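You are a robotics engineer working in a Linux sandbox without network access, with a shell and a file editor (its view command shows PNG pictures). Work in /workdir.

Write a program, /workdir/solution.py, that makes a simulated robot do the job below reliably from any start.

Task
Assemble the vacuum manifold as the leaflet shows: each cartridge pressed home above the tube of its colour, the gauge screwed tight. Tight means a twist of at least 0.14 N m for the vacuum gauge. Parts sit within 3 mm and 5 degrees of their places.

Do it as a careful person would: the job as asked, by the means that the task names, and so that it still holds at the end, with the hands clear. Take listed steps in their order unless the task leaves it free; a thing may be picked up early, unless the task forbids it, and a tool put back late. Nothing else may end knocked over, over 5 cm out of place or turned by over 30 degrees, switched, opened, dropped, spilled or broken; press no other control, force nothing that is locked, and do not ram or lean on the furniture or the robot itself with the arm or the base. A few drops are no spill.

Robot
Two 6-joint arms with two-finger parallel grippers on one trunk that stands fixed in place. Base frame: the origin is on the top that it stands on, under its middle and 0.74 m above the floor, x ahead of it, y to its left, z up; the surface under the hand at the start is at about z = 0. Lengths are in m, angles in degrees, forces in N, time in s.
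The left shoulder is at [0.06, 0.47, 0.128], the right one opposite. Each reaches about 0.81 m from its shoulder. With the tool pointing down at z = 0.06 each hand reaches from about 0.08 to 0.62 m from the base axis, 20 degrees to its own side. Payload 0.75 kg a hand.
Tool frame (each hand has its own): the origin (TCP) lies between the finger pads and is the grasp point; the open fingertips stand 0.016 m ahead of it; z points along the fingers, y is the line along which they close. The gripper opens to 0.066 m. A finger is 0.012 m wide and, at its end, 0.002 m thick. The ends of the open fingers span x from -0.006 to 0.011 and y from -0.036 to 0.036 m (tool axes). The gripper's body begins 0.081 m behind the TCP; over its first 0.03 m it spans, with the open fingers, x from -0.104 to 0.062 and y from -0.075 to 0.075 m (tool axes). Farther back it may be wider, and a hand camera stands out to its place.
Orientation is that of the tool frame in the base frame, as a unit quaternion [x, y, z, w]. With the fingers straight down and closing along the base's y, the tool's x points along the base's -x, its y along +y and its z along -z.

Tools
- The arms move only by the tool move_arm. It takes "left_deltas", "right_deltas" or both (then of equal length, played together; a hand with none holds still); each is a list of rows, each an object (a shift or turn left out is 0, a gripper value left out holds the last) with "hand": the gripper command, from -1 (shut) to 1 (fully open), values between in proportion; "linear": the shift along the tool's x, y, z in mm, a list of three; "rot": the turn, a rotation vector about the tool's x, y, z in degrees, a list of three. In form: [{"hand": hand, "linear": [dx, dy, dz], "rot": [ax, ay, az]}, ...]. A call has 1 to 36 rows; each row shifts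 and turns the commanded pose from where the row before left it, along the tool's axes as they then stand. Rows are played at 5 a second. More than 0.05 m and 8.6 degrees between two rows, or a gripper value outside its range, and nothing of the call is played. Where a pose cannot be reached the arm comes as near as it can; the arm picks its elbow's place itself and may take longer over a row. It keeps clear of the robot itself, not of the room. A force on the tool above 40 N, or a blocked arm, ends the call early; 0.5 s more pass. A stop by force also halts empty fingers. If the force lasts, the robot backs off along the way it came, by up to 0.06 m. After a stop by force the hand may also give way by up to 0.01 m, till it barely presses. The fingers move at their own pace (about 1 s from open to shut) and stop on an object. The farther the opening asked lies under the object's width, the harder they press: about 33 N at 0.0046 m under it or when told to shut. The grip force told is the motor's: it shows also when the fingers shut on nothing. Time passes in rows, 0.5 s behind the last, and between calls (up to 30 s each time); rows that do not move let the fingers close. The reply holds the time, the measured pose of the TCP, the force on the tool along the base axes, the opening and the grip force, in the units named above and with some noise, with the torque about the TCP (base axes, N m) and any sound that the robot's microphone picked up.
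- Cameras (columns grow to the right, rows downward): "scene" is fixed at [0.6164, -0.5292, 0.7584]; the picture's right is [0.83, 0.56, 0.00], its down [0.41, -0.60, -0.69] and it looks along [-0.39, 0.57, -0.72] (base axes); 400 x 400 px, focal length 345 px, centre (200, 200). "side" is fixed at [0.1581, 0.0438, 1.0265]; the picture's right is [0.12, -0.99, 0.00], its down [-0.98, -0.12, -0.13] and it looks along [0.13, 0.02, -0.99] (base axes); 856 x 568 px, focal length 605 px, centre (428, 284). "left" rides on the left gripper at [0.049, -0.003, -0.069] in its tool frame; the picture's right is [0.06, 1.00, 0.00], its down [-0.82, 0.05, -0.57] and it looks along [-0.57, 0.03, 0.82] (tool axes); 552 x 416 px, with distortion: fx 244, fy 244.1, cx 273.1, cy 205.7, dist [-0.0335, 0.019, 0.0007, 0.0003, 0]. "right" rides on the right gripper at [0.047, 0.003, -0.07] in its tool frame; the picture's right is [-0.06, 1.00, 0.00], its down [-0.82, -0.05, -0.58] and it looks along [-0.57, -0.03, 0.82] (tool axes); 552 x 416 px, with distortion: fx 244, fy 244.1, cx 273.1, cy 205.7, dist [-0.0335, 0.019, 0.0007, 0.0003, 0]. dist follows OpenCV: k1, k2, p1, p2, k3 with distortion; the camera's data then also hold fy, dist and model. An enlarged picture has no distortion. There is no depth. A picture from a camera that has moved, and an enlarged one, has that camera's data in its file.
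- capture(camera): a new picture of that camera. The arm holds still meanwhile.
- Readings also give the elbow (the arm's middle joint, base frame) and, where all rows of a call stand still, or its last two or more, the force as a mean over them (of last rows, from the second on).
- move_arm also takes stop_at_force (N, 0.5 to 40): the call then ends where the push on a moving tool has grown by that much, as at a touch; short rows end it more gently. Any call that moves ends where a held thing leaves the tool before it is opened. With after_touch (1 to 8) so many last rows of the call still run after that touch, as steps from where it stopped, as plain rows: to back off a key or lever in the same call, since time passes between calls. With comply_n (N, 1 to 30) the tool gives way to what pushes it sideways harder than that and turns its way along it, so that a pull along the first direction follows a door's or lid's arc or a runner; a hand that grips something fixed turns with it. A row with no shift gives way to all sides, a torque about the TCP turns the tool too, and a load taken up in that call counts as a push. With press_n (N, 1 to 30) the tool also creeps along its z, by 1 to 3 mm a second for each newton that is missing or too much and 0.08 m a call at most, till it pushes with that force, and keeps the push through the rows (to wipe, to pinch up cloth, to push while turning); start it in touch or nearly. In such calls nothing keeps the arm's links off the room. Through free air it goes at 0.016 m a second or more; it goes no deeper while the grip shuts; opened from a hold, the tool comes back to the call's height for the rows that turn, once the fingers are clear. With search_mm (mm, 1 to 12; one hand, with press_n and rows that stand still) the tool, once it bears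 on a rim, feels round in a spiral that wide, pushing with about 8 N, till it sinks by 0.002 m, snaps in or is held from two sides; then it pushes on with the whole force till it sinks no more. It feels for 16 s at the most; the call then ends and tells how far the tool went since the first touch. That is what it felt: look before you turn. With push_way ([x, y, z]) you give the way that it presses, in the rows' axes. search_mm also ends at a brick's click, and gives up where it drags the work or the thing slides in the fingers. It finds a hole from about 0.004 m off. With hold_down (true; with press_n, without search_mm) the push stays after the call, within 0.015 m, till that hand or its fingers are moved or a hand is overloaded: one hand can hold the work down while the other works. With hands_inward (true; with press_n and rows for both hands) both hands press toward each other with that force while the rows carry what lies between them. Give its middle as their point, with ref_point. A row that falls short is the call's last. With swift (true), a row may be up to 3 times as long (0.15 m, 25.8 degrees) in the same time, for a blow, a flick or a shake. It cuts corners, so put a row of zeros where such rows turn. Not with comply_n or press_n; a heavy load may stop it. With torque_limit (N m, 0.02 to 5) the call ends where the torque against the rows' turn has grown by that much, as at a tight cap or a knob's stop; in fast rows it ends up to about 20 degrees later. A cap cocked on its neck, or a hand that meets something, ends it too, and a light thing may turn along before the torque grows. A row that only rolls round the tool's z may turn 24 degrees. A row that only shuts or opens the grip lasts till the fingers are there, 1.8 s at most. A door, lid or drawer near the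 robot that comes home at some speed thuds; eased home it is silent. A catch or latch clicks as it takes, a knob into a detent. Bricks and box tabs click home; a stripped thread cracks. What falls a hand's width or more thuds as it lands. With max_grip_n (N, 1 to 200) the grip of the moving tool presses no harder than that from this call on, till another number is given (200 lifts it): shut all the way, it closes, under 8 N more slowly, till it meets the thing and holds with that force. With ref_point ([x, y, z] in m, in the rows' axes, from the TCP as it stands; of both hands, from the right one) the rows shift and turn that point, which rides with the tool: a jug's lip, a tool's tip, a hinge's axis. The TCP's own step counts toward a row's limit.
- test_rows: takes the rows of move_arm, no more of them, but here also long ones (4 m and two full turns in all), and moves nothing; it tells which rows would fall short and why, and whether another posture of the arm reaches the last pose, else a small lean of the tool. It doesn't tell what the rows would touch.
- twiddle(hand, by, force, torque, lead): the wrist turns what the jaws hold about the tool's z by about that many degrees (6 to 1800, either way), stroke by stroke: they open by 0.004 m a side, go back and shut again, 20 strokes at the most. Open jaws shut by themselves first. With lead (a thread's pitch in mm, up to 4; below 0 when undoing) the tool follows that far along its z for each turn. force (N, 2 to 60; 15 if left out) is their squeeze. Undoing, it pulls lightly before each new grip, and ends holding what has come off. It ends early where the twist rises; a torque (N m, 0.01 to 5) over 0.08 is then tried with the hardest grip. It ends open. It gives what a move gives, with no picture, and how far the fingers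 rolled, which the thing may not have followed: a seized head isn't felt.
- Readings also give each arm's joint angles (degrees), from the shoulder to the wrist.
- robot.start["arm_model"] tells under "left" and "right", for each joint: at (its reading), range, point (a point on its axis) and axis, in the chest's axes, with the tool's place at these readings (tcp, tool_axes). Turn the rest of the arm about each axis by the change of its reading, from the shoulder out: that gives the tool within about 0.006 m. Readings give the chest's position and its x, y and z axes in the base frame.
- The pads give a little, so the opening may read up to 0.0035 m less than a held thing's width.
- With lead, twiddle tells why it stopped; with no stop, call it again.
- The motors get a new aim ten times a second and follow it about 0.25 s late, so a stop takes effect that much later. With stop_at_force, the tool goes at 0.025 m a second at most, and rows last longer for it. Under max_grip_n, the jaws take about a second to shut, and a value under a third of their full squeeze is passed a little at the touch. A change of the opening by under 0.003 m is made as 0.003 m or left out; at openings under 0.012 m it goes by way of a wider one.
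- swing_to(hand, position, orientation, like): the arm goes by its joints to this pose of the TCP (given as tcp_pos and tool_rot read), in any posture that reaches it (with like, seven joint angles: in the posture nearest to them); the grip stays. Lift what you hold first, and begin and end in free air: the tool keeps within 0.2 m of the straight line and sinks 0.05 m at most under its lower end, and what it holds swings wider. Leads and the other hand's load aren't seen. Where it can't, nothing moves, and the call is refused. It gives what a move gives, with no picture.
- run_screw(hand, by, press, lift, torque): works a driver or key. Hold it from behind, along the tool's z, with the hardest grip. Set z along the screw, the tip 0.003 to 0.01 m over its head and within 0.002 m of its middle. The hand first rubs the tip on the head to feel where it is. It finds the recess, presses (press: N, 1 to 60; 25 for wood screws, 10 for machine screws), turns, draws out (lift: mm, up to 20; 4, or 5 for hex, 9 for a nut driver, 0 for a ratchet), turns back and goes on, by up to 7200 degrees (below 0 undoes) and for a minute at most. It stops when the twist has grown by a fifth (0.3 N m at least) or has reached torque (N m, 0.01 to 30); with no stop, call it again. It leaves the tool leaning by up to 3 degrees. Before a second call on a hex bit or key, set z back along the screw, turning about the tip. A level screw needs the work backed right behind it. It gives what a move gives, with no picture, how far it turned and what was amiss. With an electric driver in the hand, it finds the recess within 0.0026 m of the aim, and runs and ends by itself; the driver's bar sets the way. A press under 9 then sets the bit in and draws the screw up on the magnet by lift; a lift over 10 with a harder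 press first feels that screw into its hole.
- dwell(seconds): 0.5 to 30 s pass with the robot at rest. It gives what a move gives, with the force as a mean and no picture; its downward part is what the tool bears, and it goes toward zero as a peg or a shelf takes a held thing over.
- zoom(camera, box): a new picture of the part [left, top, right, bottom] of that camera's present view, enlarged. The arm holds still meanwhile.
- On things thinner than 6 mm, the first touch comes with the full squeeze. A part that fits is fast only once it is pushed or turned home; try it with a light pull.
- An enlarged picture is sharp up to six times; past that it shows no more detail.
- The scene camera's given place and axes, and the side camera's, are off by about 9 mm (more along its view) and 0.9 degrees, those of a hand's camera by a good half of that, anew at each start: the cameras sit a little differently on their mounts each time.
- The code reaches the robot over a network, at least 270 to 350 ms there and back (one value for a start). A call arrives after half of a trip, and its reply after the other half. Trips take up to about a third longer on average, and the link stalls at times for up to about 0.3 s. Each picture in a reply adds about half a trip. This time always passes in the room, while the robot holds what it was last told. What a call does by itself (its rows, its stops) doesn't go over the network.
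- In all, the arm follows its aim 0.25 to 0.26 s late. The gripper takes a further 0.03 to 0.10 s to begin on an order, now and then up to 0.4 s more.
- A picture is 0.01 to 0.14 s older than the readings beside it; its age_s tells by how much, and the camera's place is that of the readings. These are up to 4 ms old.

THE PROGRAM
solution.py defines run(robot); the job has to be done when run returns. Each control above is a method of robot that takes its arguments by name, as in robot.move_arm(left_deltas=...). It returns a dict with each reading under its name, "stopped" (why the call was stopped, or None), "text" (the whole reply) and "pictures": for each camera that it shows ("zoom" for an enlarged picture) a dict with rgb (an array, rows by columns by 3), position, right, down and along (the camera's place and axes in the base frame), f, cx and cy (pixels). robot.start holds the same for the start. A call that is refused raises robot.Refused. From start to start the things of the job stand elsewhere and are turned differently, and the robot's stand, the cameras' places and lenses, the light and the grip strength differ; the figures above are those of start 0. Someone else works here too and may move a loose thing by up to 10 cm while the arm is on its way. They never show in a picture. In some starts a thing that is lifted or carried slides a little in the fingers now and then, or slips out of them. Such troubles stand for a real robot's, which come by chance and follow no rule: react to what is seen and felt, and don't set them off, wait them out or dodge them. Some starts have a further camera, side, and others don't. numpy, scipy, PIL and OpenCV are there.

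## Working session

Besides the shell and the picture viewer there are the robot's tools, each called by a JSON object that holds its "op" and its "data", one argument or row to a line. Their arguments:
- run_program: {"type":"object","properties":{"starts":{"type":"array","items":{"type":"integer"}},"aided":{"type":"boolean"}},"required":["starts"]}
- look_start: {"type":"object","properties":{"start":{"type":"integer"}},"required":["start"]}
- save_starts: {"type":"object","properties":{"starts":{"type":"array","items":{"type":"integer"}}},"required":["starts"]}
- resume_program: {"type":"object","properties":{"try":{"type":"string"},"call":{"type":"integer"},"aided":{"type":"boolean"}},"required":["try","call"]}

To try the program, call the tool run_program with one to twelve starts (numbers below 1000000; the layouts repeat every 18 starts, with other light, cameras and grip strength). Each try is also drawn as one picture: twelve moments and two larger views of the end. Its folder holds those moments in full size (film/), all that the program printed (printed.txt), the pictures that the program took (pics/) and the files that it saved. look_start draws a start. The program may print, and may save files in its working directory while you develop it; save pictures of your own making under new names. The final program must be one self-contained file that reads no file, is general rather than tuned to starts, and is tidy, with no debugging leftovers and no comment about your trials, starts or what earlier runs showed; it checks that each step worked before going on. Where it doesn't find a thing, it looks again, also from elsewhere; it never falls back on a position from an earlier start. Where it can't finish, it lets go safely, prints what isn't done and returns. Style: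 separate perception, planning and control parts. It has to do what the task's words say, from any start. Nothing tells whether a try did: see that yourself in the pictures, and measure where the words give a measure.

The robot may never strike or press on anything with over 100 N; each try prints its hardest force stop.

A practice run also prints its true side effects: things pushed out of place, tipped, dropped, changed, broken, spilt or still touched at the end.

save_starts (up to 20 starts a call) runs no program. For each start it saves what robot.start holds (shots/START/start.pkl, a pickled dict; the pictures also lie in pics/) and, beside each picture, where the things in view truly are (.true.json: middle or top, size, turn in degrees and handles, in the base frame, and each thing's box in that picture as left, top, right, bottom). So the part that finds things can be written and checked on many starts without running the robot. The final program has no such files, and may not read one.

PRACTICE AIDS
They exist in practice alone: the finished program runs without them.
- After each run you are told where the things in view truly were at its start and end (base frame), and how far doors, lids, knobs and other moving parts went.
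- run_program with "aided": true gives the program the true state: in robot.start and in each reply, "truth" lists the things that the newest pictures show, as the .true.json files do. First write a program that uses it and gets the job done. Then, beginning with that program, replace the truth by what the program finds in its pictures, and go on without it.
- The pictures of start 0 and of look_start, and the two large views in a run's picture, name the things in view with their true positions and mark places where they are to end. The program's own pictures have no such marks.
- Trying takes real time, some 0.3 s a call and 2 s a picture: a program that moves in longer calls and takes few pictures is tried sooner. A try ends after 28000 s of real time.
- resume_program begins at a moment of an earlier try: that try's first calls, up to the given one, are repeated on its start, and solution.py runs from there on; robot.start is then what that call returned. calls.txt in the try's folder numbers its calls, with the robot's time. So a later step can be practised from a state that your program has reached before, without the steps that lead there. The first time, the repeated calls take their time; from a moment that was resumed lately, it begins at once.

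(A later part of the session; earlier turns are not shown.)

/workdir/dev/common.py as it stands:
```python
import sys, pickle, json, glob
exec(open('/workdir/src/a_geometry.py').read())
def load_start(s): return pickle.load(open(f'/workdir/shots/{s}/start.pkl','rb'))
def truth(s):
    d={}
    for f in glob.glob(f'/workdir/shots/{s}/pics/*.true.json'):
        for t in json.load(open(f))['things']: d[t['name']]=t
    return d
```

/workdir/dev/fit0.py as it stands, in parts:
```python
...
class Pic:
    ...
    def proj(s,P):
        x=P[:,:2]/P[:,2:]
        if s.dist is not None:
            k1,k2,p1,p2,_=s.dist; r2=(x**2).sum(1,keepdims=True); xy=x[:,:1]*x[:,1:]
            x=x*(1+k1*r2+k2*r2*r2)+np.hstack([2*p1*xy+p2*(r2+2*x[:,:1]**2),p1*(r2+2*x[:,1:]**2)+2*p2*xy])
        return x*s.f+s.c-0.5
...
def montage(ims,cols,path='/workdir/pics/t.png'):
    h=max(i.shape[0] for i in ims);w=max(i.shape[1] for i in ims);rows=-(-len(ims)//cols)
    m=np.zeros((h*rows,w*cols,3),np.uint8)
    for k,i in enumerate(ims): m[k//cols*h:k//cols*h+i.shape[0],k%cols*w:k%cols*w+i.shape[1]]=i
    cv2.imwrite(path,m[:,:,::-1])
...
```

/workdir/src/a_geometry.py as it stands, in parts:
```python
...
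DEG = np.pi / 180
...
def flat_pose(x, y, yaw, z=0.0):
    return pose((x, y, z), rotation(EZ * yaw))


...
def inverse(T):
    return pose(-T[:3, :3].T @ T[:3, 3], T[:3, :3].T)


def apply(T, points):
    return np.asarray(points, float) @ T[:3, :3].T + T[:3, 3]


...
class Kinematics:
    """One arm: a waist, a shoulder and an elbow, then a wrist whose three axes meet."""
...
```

```bash
cd /workdir; cat dev/fit0.py; cat dev/calib_main2.py; cat dev/t9.py
```

```text
# development-only fitter with free shape parameters
from common import *
from scipy.optimize import least_squares
from scipy.ndimage import map_coordinates
np.set_printoptions(precision=4,suppress=True,linewidth=170)
class Pic:
    def __init__(s,p):
        s.rgb=p['rgb']; R=np.column_stack([p['right'],p['down'],p['along']]); u,_,vt=np.linalg.svd(R)
        s.T=pose(p['position'],u@vt); s.f=p['f']; s.c=np.array([p['cx'],p['cy']]); s.dist=p.get('dist')
        s.img=cv2.GaussianBlur(np.sqrt(s.rgb.astype(np.float32)/255),(0,0),0.8)
    def proj(s,P):
        x=P[:,:2]/P[:,2:]
        if s.dist is not None:
            k1,k2,p1,p2,_=s.dist; r2=(x**2).sum(1,keepdims=True); xy=x[:,:1]*x[:,1:]
            x=x*(1+k1*r2+k2*r2*r2)+np.hstack([2*p1*xy+p2*(r2+2*x[:,:1]**2),p1*(r2+2*x[:,1:]**2)+2*p2*xy])
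        return x*s.f+s.c-0.5
def loadpic(path):
    p=json.load(open(path+'.json')); p['rgb']=cv2.imread(path+'.png')[:,:,::-1].copy(); return Pic(p)
def edges(prims,eye):
    P=[];D=[]
    def line(a,b,n=14):
        a=np.array(a,float);b=np.array(b,float);t=np.linspace(.1,.9,n)[:,None];P.append(a+(b-a)*t);D.append(np.tile(unit(b-a),(n,1)))
    def circ(x,y,z,r,n=24):
        a=np.arange(n)*2*np.pi/n;P.append(np.c_[x+r*np.cos(a),y+r*np.sin(a),np.full(n,z)]);D.append(np.c_[-np.sin(a),np.cos(a),0*a])
    for p in prims:
        if p[0] in('box','glass'):
            _,x0,x1,y0,y1,z0,z1=p
            for y in(y0,y1):
                for z in(z0,z1): line((x0,y,z),(x1,y,z),24)
            for x in(x0,x1):
                for z in(z0,z1): line((x,y0,z),(x,y1,z))
                for y in(y0,y1): line((x,y,z0),(x,y,z1),4)
        elif p[0]=='cyl':
            _,x,y,r,z0,z1=p;circ(x,y,z0,r);circ(x,y,z1,r)
            d=eye[:2]-[x,y];L=np.linalg.norm(d);a=np.arctan2(d[1],d[0]);b=np.arccos(min(1,r/L))
            for s in(-1,1): line((x+r*np.cos(a+s*b),y+r*np.sin(a+s*b),z0),(x+r*np.cos(a+s*b),y+r*np.sin(a+s*b),z1),8)
        elif p[0]=='circ': circ(*p[1:])
    return np.vstack(P),np.vstack(D)
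def hidden(prims,P,eye,e=0.25):
    d=eye-P;h=np.zeros(len(P),bool)
    for p in prims:
        with np.errstate(all='ignore'):
            if p[0]=='box':
                lo=np.array(p[1::2])+e;hi=np.array(p[2::2])-e
                a=(lo-P)/d;b=(hi-P)/d;t0=np.minimum(a,b).max(1);t1=np.maximum(a,b).min(1)
            elif p[0]=='cyl':
                _,x,y,r,z0,z1=p;o=P[:,:2]-[x,y];A=(d[:,:2]**2).sum(1);B=(o*d[:,:2]).sum(1);C=(o*o).sum(1)-(r-e*.2)**2
                s=np.sqrt(B*B-A*C);a=(z0+e-P[:,2])/d[:,2];b=(z1-e-P[:,2])/d[:,2]
                t0=np.maximum((-B-s)/A,np.minimum(a,b));t1=np.minimum((-B+s)/A,np.maximum(a,b))
            else: continue
        h|=(t1>np.maximum(t0,0))
    return h
def sample(pic,prims,Tco):
    eye=inverse(Tco)[:3,3]/MM;P,D=edges(prims,eye)
    u=pic.proj(apply(Tco,P*MM));t=pic.proj(apply(Tco,(P+D*.1)*MM))-u;n=unit(np.c_[-t[:,1],t[:,0]])
    H,W=pic.rgb.shape[:2]
    ok=~hidden(prims,P,eye)&(u[:,0]>2)&(u[:,1]>2)&(u[:,0]<W-3)&(u[:,1]<H-3)
    return u,n,ok
def search(pic,u,n,R):
    s=np.arange(-R-1,R+1.01,.5);X=(u[:,None]+s[None,:,None]*n[:,None]).astype(np.float32)
    pr=cv2.remap(pic.img,X[...,0],X[...,1],cv2.INTER_CUBIC,borderMode=cv2.BORDER_REPLICATE)
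    g=np.linalg.norm(pr[:,2:]-pr[:,:-2],axis=2);s=s[1:-1]
    pk=(g[:,1:-1]>=g[:,2:])&(g[:,1:-1]>g[:,:-2])
    sc=np.where(pk,np.minimum(g[:,1:-1],.08)*np.exp(-.5*(s[1:-1]/(R*.6))**2),0);i=sc.argmax(1)+1;k=np.arange(len(u))
    a,b,c=g[k,i-1],g[k,i],g[k,i+1];off=s[i]+.5*np.clip(.5*(a-c)/(a-2*b+c-1e-9),-1,1)
    return u+off[:,None]*n,(sc.max(1)>0)&(b>.012)
def coarse(pic,prims,Tco,R=30):
    best=None
    gx=cv2.Sobel(cv2.GaussianBlur(pic.img,(0,0),1.5),-1,1,0);gy=cv2.Sobel(cv2.GaussianBlur(pic.img,(0,0),1.5),-1,0,1)
    H,W=gx.shape[:2]
    for a in np.arange(-6,6.1,1.5):
      for sc in (-.05,-.025,0,.025,.05):
        T=shifted(Tco@turn(EZ*a*DEG),Tco[:3,3]*sc);u,n,ok=sample(pic,prims,T);u=u[ok];n=n[ok]
        d=np.arange(-R,R+1,max(2,R//12));dx,dy=[v.ravel() for v in np.meshgrid(d,d)]
        X=np.clip(u[None,:,0]+dx[:,None],0,W-1).astype(int);Y=np.clip(u[None,:,1]+dy[:,None],0,H-1).astype(int)
        g=np.minimum(np.linalg.norm(gx[Y,X]*n[None,:,:1]+gy[Y,X]*n[None,:,1:],axis=2),.3).mean(1);i=g.argmax()
        if best is None or g[i]>best[0]: best=(g[i],shifted(T,np.array([dx[i],dy[i],0])*T[2,3]/pic.f))
    return best[1]
def bundle(views,shape,par,free,Rs=(8,5,3,3,2)):
    par=dict(par)
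    for R in Rs:
        obs=[]
        for pic,T in views:
            u,n,ok=sample(pic,shape(par),T);m,good=search(pic,u,n,R);obs.append((m,n,ok&good))
        def un(x):
            p=dict(par);p.update({k:par[k]+x[i] for i,k in enumerate(free)})
            return p,[T@step(x[len(free)+6*i:][:6]*np.r_[[MM]*3,[DEG]*3]) for i,(pic,T) in enumerate(views)]
        def res(x):
            p,Ts=un(x);pr=shape(p);out=[]
            for (pic,_),T,(m,n,ok) in zip(views,Ts,obs):
                P,_=edges(pr,inverse(T)[:3,3]/MM);out.append(((pic.proj(apply(T,P[ok]*MM))-m[ok])*n[ok]).sum(1))
            return np.r_[np.concatenate(out),x*.1]
        x=np.zeros(len(free)+6*len(views))
        r=least_squares(res,x,loss='cauchy',f_scale=R/4,max_nfev=6)
        par,Ts=un(r.x);views=[(p,T) for (p,_),T in zip(views,Ts)]
    return views,par,np.median(np.abs(r.fun))
def draw(pic,prims,T,k=1):
    im=cv2.resize(pic.rgb,None,fx=k,fy=k,interpolation=cv2.INTER_CUBIC);u,n,ok=sample(pic,prims,T)
    for p in u[ok]: cv2.circle(im,tuple((((p+.5)*k-.5)*16).astype(int).tolist()),12,(255,0,255),-1,cv2.LINE_AA,4)
    return im
def montage(ims,cols,path='/workdir/pics/t.png'):
    h=max(i.shape[0] for i in ims);w=max(i.shape[1] for i in ims);rows=-(-len(ims)//cols)
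    m=np.zeros((h*rows,w*cols,3),np.uint8)
    for k,i in enumerate(ims): m[k//cols*h:k//cols*h+i.shape[0],k%cols*w:k%cols*w+i.shape[1]]=i
    cv2.imwrite(path,m[:,:,::-1])
def lid(p):
    o=[('box',-p['L'],p['L'],-p['W'],p['W'],p['z0'],p['z1'])]
    for i in range(3):
        x=p['x0']-i*p['pitch'];o+=[('cyl',x,0,p['pr'],p['z1'],p['pz']),('circ',x,0,p['pz'],p['ph'])]
    return o+[('cyl',p['sx'],0,p['sr'],p['z1'],p['sz']),('circ',p['sx'],0,p['sz'],p['sh'])]
LID=dict(L=100,W=29,z0=8,z1=18,x0=-5,pitch=31,pr=6.5,pz=30,ph=3,sx=70,sr=9,sz=32,sh=5.5)
def stand(p):
    o=[('box',-p['L'],p['L'],-p['W'],p['W'],0,p['H'])]
    for i in range(3):
        x=-80+50*i;o+=[('circ',x+p['hx'],p['hy'],p['H'],p['hr']),('cyl',x,p['ty'],p['tr'],p['H'],p['tz']),('circ',x,p['ty'],p['tz'],p['ti'])]
    return o+[('cyl',p['gx'],0,p['gr'],p['g0'],p['g1']),('circ',p['gx'],0,p['g1'],p['gd'])]
STAND=dict(L=110,W=55,H=32,hx=0,hy=30,hr=8.5,ty=-30,tr=8,tz=79,ti=6.7,gx=75,gr=21,g0=39,g1=59,gd=19)
def rack(p):
    o=[('box',-p['L'],p['L'],-p['W'],p['W'],p['t0'],p['t1']),('box',-p['L'],p['L'],-p['W'],p['W'],0,p['b1']),
       ('box',p['e0'],p['e1'],-p['ew'],p['ew'],p['b1'],p['t0']),('box',-p['e1'],-p['e0'],-p['ew'],p['ew'],p['b1'],p['t0']),
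       ('box',p['a0'],p['a1'],-p['aw'],p['aw'],p['t1'],p['az']),('box',-p['e0'],p['m1'],-p['mw'],p['mw'],p['mz0'],p['mz1'])]
    for i in range(3): o+=[('circ',p['x0']-34*i,0,p['t1'],p['hr']),('circ',p['x0']-34*i,0,p['mz1'],p['hr2'])]
    return o
RACK=dict(L=92.5,W=21.5,t0=49,t1=53,b1=4,e0=88,e1=92,ew=21,a0=19,a1=47,aw=3,az=83,m1=16,mw=20,mz0=14,mz1=22,x0=0,hr=9,hr2=9)
def tank(p):
    return [('box',-p['L'],p['L'],-p['W'],p['W'],0,p['h']),('glass',-p['l'],p['l'],-p['w'],p['w'],p['h'],p['H']),('glass',-p['li'],p['li'],-p['wi'],p['wi'],p['f'],p['H'])]
TANK=dict(L=110,W=42,h=4,l=100,w=29,H=106,li=95,wi=24,f=9)
def cart(p):
    return [('cyl',0,0,p['r'],p['b0'],p['f0']),('cyl',0,0,p['fr'],p['f0'],71),('cyl',0,0,p['tr'],0,p['b0']),('circ',0,0,p['c0'],p['r']),('circ',0,0,p['c1'],p['r']),('circ',0,0,71,p['ir'])]
CART=dict(r=7.8,b0=8,f0=69,fr=10.5,tr=1.9,c0=34,c1=67,ir=6.5)
OFF={'left':([1.6,-0.32,0.32,-2.74,-0.76,2.54],[-1.88,9.23,0.62,0.02,0.04,-0.03]),'right':([-2.29,0.29,-0.56,3.89,1.88,-0.6],[-4.45,-3.47,-0.44,-0.27,0.07,0.1])}
def corrected(st,e):
    h=e['hand'];k=Kinematics(st['arm_model'][h],np.array(st['chest position']))
    q=np.array(e['reading'][h+'_joint angles'])[k.JOINTS]*DEG;Tc=Pic(e['zoom']).T
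    return k.forward(q+np.array(OFF[h][0])*DEG)@inverse(k.forward(q))@Tc@step(np.array(OFF[h][1])*np.r_[[MM]*3,[DEG]*3])
import pickle
def tool_pose(r,h): return pose(r[h+'_tcp_pos'],Rotation.from_quat(r[h+'_tool_rot']).as_matrix())
def run(robot):
    st=robot.start
    tr={t['name']:t for t in st['truth']}
    log=[]
    rng=np.random.default_rng(int(tr['manifold tank']['centre'][0]*1000))
    state={}
    for h in ('left','right'):
        k=Kinematics(st['arm_model'][h],np.array(st['chest position']))
        state[h]=[k,np.array(st[h+'_joint angles'])[k.JOINTS]*DEG]
    def go(h,q):
        k,q0=state[h]
        n=int(max(np.abs(q-q0).max()/(3*DEG),2))+1
        Ts=[k.forward(q0+(q-q0)*(0.5-0.5*np.cos(np.pi*i/n))) for i in range(n+1)]
        rows=[]
        for A,B in zip(Ts,Ts[1:]):
            d=twist_of(inverse(A)@B); m=int(max(np.linalg.norm(d[:3])/0.045,np.linalg.norm(d[3:])/(8*DEG)))+1
            S=[between(A,B,j/m) for j in range(m+1)]
            for a,b in zip(S,S[1:]):
                d=twist_of(inverse(a)@b)
                rows.append({'linear':(d[:3]/MM).tolist(),'rot':(d[3:]/DEG).tolist()})
        rows+= [{},{}]
        for i in range(0,len(rows),36):
            r=robot.move_arm(**{h+'_deltas':rows[i:i+36]})
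            if r['stopped']: print('STOP',r['text'])
        state[h][1]=q
        return r
    def swing(h,q):
        k=state[h][0]; T=k.forward(q)
        r=robot.swing_to(hand=h,position=T[:3,3].tolist(),orientation=Rotation.from_matrix(T[:3,:3]).as_quat().tolist())
        state[h][1]=q
    for h in ('left','right'):
        k=state[h][0]
        swing(h,k.solve(tool_down([0.28,k.shoulder[1],0.3],np.pi),state[h][1]))
    def zoomat(cam,X,size):
        p=st['pictures'][cam]; d=np.array(X)-p['position']; z=d@p['along']
        u,v=p['cx']+p['f']*(d@p['right'])/z, p['cy']+p['f']*(d@p['down'])/z; hh=p['f']*size/z/2
        return robot.zoom(camera=cam,box=[int(u-hh),int(v-hh),int(u+hh),int(v+hh)])['pictures']['zoom']
    grip=[]
    k=state['right'][0]; home=state['right'][1]
    for roll,g in ((90,1),(0,1),(0,-1)):
        T=pose([0.2,0.03,0.33],np.column_stack([-EZ,-EX,EY]))@turn(EZ*roll*DEG)
        q=k.solve(T,state['right'][1]); print(q/DEG)
        r=go('right',q); r=robot.move_arm(right_deltas=[{'hand':g}])
        grip.append((r,zoomat('side',apply(T,[0,0,-0.11]),0.36),zoomat('side',apply(T,[0,0,-0.03]),0.13),robot.capture(camera='right')['pictures']['right']))
    robot.move_arm(right_deltas=[{'hand':1}])
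    go('right',home)
    fixed={}
    for n in ('manifold tank','collection rack','manifold lid','red cartridge','yellow cartridge','vacuum gauge'):
        for cam in ('side','scene'):
            try: fixed[n,cam]=zoomat(cam,tr[n]['centre'],max(tr[n]['size'])*1.25)
            except robot.Refused as e: print(e)
    for h,names in (('left',['collection rack','manifold tank','yellow cartridge']),('right',['manifold tank','red cartridge','vacuum gauge'])):
        k=state[h][0]; home=state[h][1]
        for name in names:
            c=np.array(tr[name]['centre']); n=0
            small='cart' in name or 'gauge' in name
            for attempt in range(6000):
                if n>=(3 if small else 8): break
                T=tool_down([0,0,0],rng.uniform(-np.pi,np.pi))
                lean=rng.uniform(0,70)*DEG; a=rng.uniform(-np.pi,np.pi)
                T=turn(np.array([np.cos(a),np.sin(a),0])*lean)@T
                dist=rng.uniform(0.22,0.34)
                T[:3,3]=c-T[:3,:3]@(np.array([0.048,0,-0.07])+dist*np.array([-np.sin(12*DEG),0,np.cos(12*DEG)]))
                def fine(T,m):
                    pts=apply(T,[[0,0,0.016],[-.14,0,-.08],[-.14,0,-.14],[.07,0,-.08],[0,.08,-.08],[0,-.08,-.08],[0,0,-.2]])
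                    return pts[:,2].min()>0.135-m and (pts[:,0]-0.5*np.minimum(pts[:,2],.26)).max()<0.50+m and np.hypot(pts[:,0],pts[:,1]).min()>0.14-m
                if not fine(T,0): continue
                qs=[q for q in k.postures(T) if k.room(q)>6*DEG and q[4]>15*DEG and abs(q[3])<130*DEG and q[2]>25*DEG]
                if not qs: continue
                if not all(fine(k.forward(state[h][1]*(1-f)+qs[0]*f),0.005) for f in np.linspace(0,1,15)): continue
                n+=1
                r=go(h,qs[0]); r=robot.dwell(seconds=0.5)
                z=robot.zoom(camera=h,box=[226,70,322,142] if small else [138,0,414,208])['pictures']['zoom']
                e=dict(hand=h,name=name,qcmd=qs[0],reading={a:b for a,b in r.items() if a not in('pictures','text')},zoom=z)
                log.append(e)
                print(h,name,np.round(qs[0]/DEG))
        go(h,home)
    pickle.dump(dict(log=log,start=st,grip=grip,fixed=fixed),open('calib.pkl','wb'))
from fit0 import *
np.set_printoptions(precision=2,suppress=True,linewidth=200)
st=load_start(0);h='right';k=Kinematics(st['arm_model'][h],np.array(st['chest position']))
for e in pickle.load(open('../runs/007_start0/log.pkl','rb')):
    if e[0] in('pic',''): continue
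    tag,qc,r=e;q=np.array(r[h+'_joint angles'])[k.JOINTS]*DEG;T,a,pt=k.chain(q)
    F=np.array(r.get(h+'_mean force') or r[h+'_contact_force']);M=np.array(r[h+'_ft_torque'])
    tau=-np.r_[np.cross(a[:3],pt[3]-pt[:3])@F,a[3:]@M]
    masses=[((pt[1]+pt[2])/2,0.8,1),((pt[2]+pt[3])/2,0.7,2),(apply(T,[-0.01,0,-0.12]),0.8,5)]
    G=np.array([sum(np.cross(c-pt[j],[0,0,-9.81*m])@a[j] for c,m,l in masses if l>=j) for j in range(6)])
    print('%-8s'%tag,'e',(qc-q)/DEG,'tau',tau,'G',G[[1,2,4]],*(['p',T[:3,3]*1000,F] if tag[0] in 'zF' else []))
```

View /workdir/start0/pics/000_side.png

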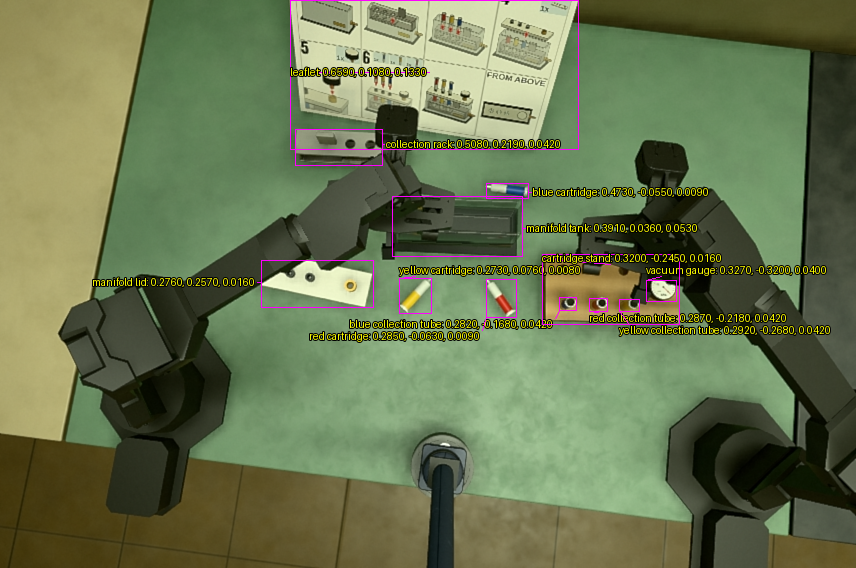

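View /workdir/start0/pics/000_left.png

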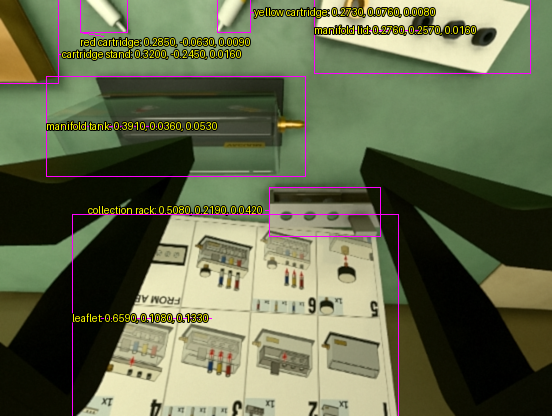

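```bash
cd /workdir/dev; cat > lay.py <<'E'
from common import *
for s in range(18):
    t=truth(s); st=load_start(s)
    print(s, 'side' in st['pictures'], 'sh',np.round(Kinematics(st['arm_model']['left'],np.array(st['chest position'])).shoulder,3), ' '.join('%s(%d,%d,%d)'%(n.split()[-1][:4] if 'cart' not in n else n[0]+'c',t[n]['centre'][0]*1000,t[n]['centre'][1]*1000,t[n].get('yaw_deg',t[n].get('turn',0))) for n in t if 'tube' not in n.split()[-1] and 'gauge' not in n))
print(truth(0)['manifold tank'])
k=Kinematics(load_start(0)['arm_model']['left'],np.array(load_start(0)['chest position'])); print(k.limits/DEG,k.upper,k.fore,k.hand,k.crook/DEG,k.signs)
print(load_start(0).keys())
E
python3 lay.py; ls ../runs/002_start1/pics
```

```text
0 True sh [0.06  0.47  0.128] tank(391,36,0) rack(508,219,0) lid(276,257,0) rc(285,-63,0) yc(273,76,0) bc(473,-55,0) cc(320,-245,0) leaf(659,108,0)
1 True sh [0.06  0.47  0.128] tank(254,-43,0) rack(531,261,0) lid(38,158,0) rc(385,-132,0) yc(403,8,0) bc(113,-2,0) cc(278,-344,0)
2 True sh [0.06  0.47  0.128] tank(267,31,0) rack(337,336,0) lid(59,256,0) rc(127,0,0) yc(67,-275,0) bc(388,-99,0) cc(243,-276,0)
3 True sh [0.06  0.47  0.128] tank(198,39,0) rack(384,392,0) lid(155,294,0) rc(305,-379,0) yc(180,-227,0) bc(90,-67,0) leaf(506,-39,0) cc(298,-225,0)
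4 True sh [0.06  0.47  0.128] tank(220,-5,0) rack(268,396,0) lid(112,268,0) rc(102,-263,0) yc(360,116,0) bc(442,-121,0) cc(295,-255,0) leaf(615,-55,0)
5 True sh [0.06  0.47  0.128] tank(391,137,0) rack(503,381,0) lid(157,292,0) rc(386,-137,0) yc(254,135,0) bc(310,-51,0) cc(220,-97,0) leaf(637,30,0)
6 True sh [0.06  0.47  0.128] tank(319,-54,0) rack(371,304,0) lid(182,116,0) rc(218,-346,0) yc(161,-332,0) bc(86,-150,0) cc(325,-321,0)
7 True sh [0.06  0.47  0.128] tank(281,79,0) rack(381,356,0) lid(102,291,0) rc(347,-121,0) yc(125,-28,0) bc(419,-184,0) cc(217,-242,0) leaf(607,30,0)
8 True sh [0.06  0.47  0.128] tank(328,63,0) rack(448,372,0) lid(76,207,0) rc(444,75,0) yc(449,-258,0) bc(384,-156,0) cc(251,-212,0) leaf(602,9,0)
9 True sh [0.06  0.47  0.128] tank(299,38,0) rack(443,198,0) lid(173,249,0) rc(227,-87,0) yc(356,-73,0) bc(383,-165,0) cc(254,-273,0) leaf(605,-10,0)
10 True sh [0.06  0.47  0.128] tank(251,-90,0) rack(299,115,0) lid(115,125,0) rc(82,-228,0) yc(381,-379,0) bc(363,-261,0) cc(245,-305,0)
11 True sh [0.06  0.47  0.128] tank(293,-83,0) rack(404,167,0) lid(228,77,0) rc(260,-510,0) yc(114,-156,0) bc(217,-331,0) cc(334,-300,0)
12 True sh [0.06  0.47  0.128] tank(326,-70,0) rack(466,41,0) lid(241,242,0) rc(490,-116,0) yc(176,-90,0) bc(209,-202,0) cc(429,-355,0) plat(325,765,0)
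13 True sh [0.06  0.47  0.128] tank(198,-3,0) rack(424,349,0) lid(103,231,0) rc(397,-158,0) yc(248,166,0) bc(137,-157,0) cc(288,-222,0) leaf(558,16,0)
14 True sh [0.06  0.47  0.128] tank(354,-6,0) rack(417,225,0) lid(47,261,0) rc(349,-139,0) yc(308,195,0) bc(365,-307,0) cc(217,-240,0) leaf(615,65,0)
15 True sh [0.06  0.47  0.128] tank(376,143,0) rack(299,437,0) lid(152,218,0) rc(314,-81,0) yc(215,-93,0) bc(275,-25,0) cc(251,-237,0) leaf(628,14,0)
16 True sh [0.06  0.47  0.128] tank(207,-17,0) rack(348,168,0) lid(177,219,0) rc(302,-144,0) yc(177,-158,0) bc(392,-76,0) cc(278,-335,0) plat(275,815,0)
17 True sh [0.06  0.47  0.128] tank(284,45,0) rack(154,231,0) lid(144,61,0) rc(148,-150,0) yc(429,54,0) bc(416,169,0) cc(297,-241,0) leaf(587,184,0)
{'name': 'manifold tank', 'centre': [0.391, 0.036, 0.053], 'size': [0.238, 0.084, 0.106], 'yaw': 95.0, 'tilt': 0, 'foot_top_z': [0.0, 0.106], 'box': [46, 76, 305, 176]}
[[-175.  175.]
 [-104.   70.]
 [   2.  178.]
 [-175.  175.]
 [-105.  126.]
 [-175.  175.]] 0.305870168535606 0.29996413118904736 0.19972345881242892 11.230586918570962 [-1.  1.  1. -1.  1. -1.]
dict_keys(['stopped', 'text', 'time_s', 'left_tcp_pos', 'left_tool_rot', 'left_contact_force', 'left_ft_torque', 'left_finger_gap', 'left_grip_force', 'left_joint angles', 'left_elbow', 'right_tcp_pos', 'right_tool_rot', 'right_contact_force', 'right_ft_torque', 'right_finger_gap', 'right_grip_force', 'right_joint angles', 'right_elbow', 'chest position', 'chest axes', 'pictures', 'arm_model'])
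000_left.json
000_left.png
000_right.json
000_right.png
000_scene.json
000_scene.png
000_side.json
000_side.png
001_zoom.json
001_zoom.png
002_zoom.json
002_zoom.png
003_zoom.json
003_zoom.png
004_zoom.json
004_zoom.png
005_zoom.json
005_zoom.png
006_zoom.json
006_zoom.png
007_zoom.json
007_zoom.png
008_zoom.json
008_zoom.png
009_zoom.json
009_zoom.png
010_zoom.json
010_zoom.png
011_zoom.json
011_zoom.png
012_zoom.json
012_zoom.png
014_zoom.json
014_zoom.png
015_zoom.json
015_zoom.png
016_zoom.json
016_zoom.png
```

```bash
cd /workdir/dev; cat > t10.py <<'E'
from fit0 import *
ims=[]
for s in range(18):
    t=truth(s); st=load_start(s)
    L=[v for n,v in t.items() if 'leaf' in n]
    if not L: print(s,list(t)); continue
    L=L[0]; print(s,L)
    pic=Pic(st['pictures']['side'])
    T=flat_pose(L['centre'][0],L['centre'][1],L['yaw']*DEG)
    u,v=np.meshgrid(np.linspace(-.215,.215,500),np.linspace(1,0,380))
    P=np.c_[u.ravel(),-0.096+0.19*v.ravel(),0.265*v.ravel()]
    uv=pic.proj(apply(inverse(pic.T)@T,P)).reshape(380,500,2).astype(np.float32)
    im=cv2.remap(pic.rgb,uv[...,0],uv[...,1],cv2.INTER_CUBIC); cv2.putText(im,str(s),(5,25),0,1,(255,0,255),2); ims.append(im)
montage(ims[:12],4)
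E
python3 t10.py
```

```text
0 {'name': 'leaflet', 'centre': [0.659, 0.108, 0.133], 'size': [0.42, 0.193, 0.265], 'yaw': -92.0, 'tilt': 0, 'foot_top_z': [0.0, 0.265], 'box': [72, 214, 398, 420]}
1 ['manifold tank', 'collection rack', 'manifold lid', 'red collection tube', 'yellow collection tube', 'blue collection tube', 'vacuum gauge', 'red cartridge', 'yellow cartridge', 'blue cartridge', 'cartridge stand']
2 ['manifold tank', 'collection rack', 'manifold lid', 'red collection tube', 'yellow collection tube', 'blue collection tube', 'vacuum gauge', 'red cartridge', 'yellow cartridge', 'blue cartridge', 'cartridge stand']
3 {'name': 'leaflet', 'centre': [0.506, -0.039, 0.133], 'size': [0.42, 0.193, 0.265], 'yaw': -90.0, 'tilt': 0, 'foot_top_z': [0.0, 0.265], 'box': [-16, 139, 431, 425]}
4 {'name': 'leaflet', 'centre': [0.615, -0.055, 0.133], 'size': [0.42, 0.193, 0.265], 'yaw': -85.0, 'tilt': 0, 'foot_top_z': [0.0, 0.265], 'box': [16, 214, 321, 422]}
5 {'name': 'leaflet', 'centre': [0.637, 0.03, 0.133], 'size': [0.42, 0.193, 0.265], 'yaw': -85.0, 'tilt': 0, 'foot_top_z': [0.0, 0.265], 'box': [-16, 182, 218, 425]}
6 ['manifold tank', 'collection rack', 'manifold lid', 'red collection tube', 'yellow collection tube', 'blue collection tube', 'vacuum gauge', 'red cartridge', 'yellow cartridge', 'blue cartridge', 'cartridge stand']
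7 {'name': 'leaflet', 'centre': [0.607, 0.03, 0.133], 'size': [0.42, 0.193, 0.265], 'yaw': -84.0, 'tilt': 0, 'foot_top_z': [0.0, 0.265], 'box': [50, 197, 396, 421]}
8 {'name': 'leaflet', 'centre': [0.602, 0.009, 0.133], 'size': [0.42, 0.193, 0.265], 'yaw': -90.0, 'tilt': 0, 'foot_top_z': [0.0, 0.265], 'box': [52, 216, 393, 420]}
9 {'name': 'leaflet', 'centre': [0.605, -0.01, 0.133], 'size': [0.42, 0.193, 0.265], 'yaw': -90.0, 'tilt': 0, 'foot_top_z': [0.0, 0.265], 'box': [84, 221, 396, 419]}
10 ['manifold tank', 'collection rack', 'manifold lid', 'red collection tube', 'yellow collection tube', 'blue collection tube', 'vacuum gauge', 'red cartridge', 'yellow cartridge', 'blue cartridge', 'cartridge stand']
11 ['manifold tank', 'collection rack', 'manifold lid', 'red collection tube', 'yellow collection tube', 'blue collection tube', 'vacuum gauge', 'red cartridge', 'yellow cartridge', 'blue cartridge', 'cartridge stand']
12 ['manifold tank', 'collection rack', 'manifold lid', 'red collection tube', 'yellow collection tube', 'blue collection tube', 'vacuum gauge', 'red cartridge', 'yellow cartridge', 'blue cartridge', 'cartridge stand', 'top plate']
13 {'name': 'leaflet', 'centre': [0.558, 0.016, 0.133], 'size': [0.42, 0.193, 0.265], 'yaw': -88.0, 'tilt': 0, 'foot_top_z': [0.0, 0.265], 'box': [-16, 176, 360, 425]}
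14 {'name': 'leaflet', 'centre': [0.615, 0.065, 0.133], 'size': [0.42, 0.193, 0.265], 'yaw': -94.0, 'tilt': 0, 'foot_top_z': [0.0, 0.265], 'box': [106, 219, 378, 419]}
15 {'name': 'leaflet', 'centre': [0.628, 0.014, 0.133], 'size': [0.42, 0.193, 0.265], 'yaw': -92.0, 'tilt': 0, 'foot_top_z': [0.0, 0.265], 'box': [25, 202, 366, 422]}
16 ['manifold tank', 'collection rack', 'manifold lid', 'red collection tube', 'yellow collection tube', 'blue collection tube', 'vacuum gauge', 'red cartridge', 'yellow cartridge', 'blue cartridge', 'cartridge stand', 'top plate']
17 {'name': 'leaflet', 'centre': [0.587, 0.184, 0.133], 'size': [0.42, 0.193, 0.265], 'yaw': -88.0, 'tilt': 0, 'foot_top_z': [0.0, 0.265], 'box': [194, 189, 516, 422]}
```

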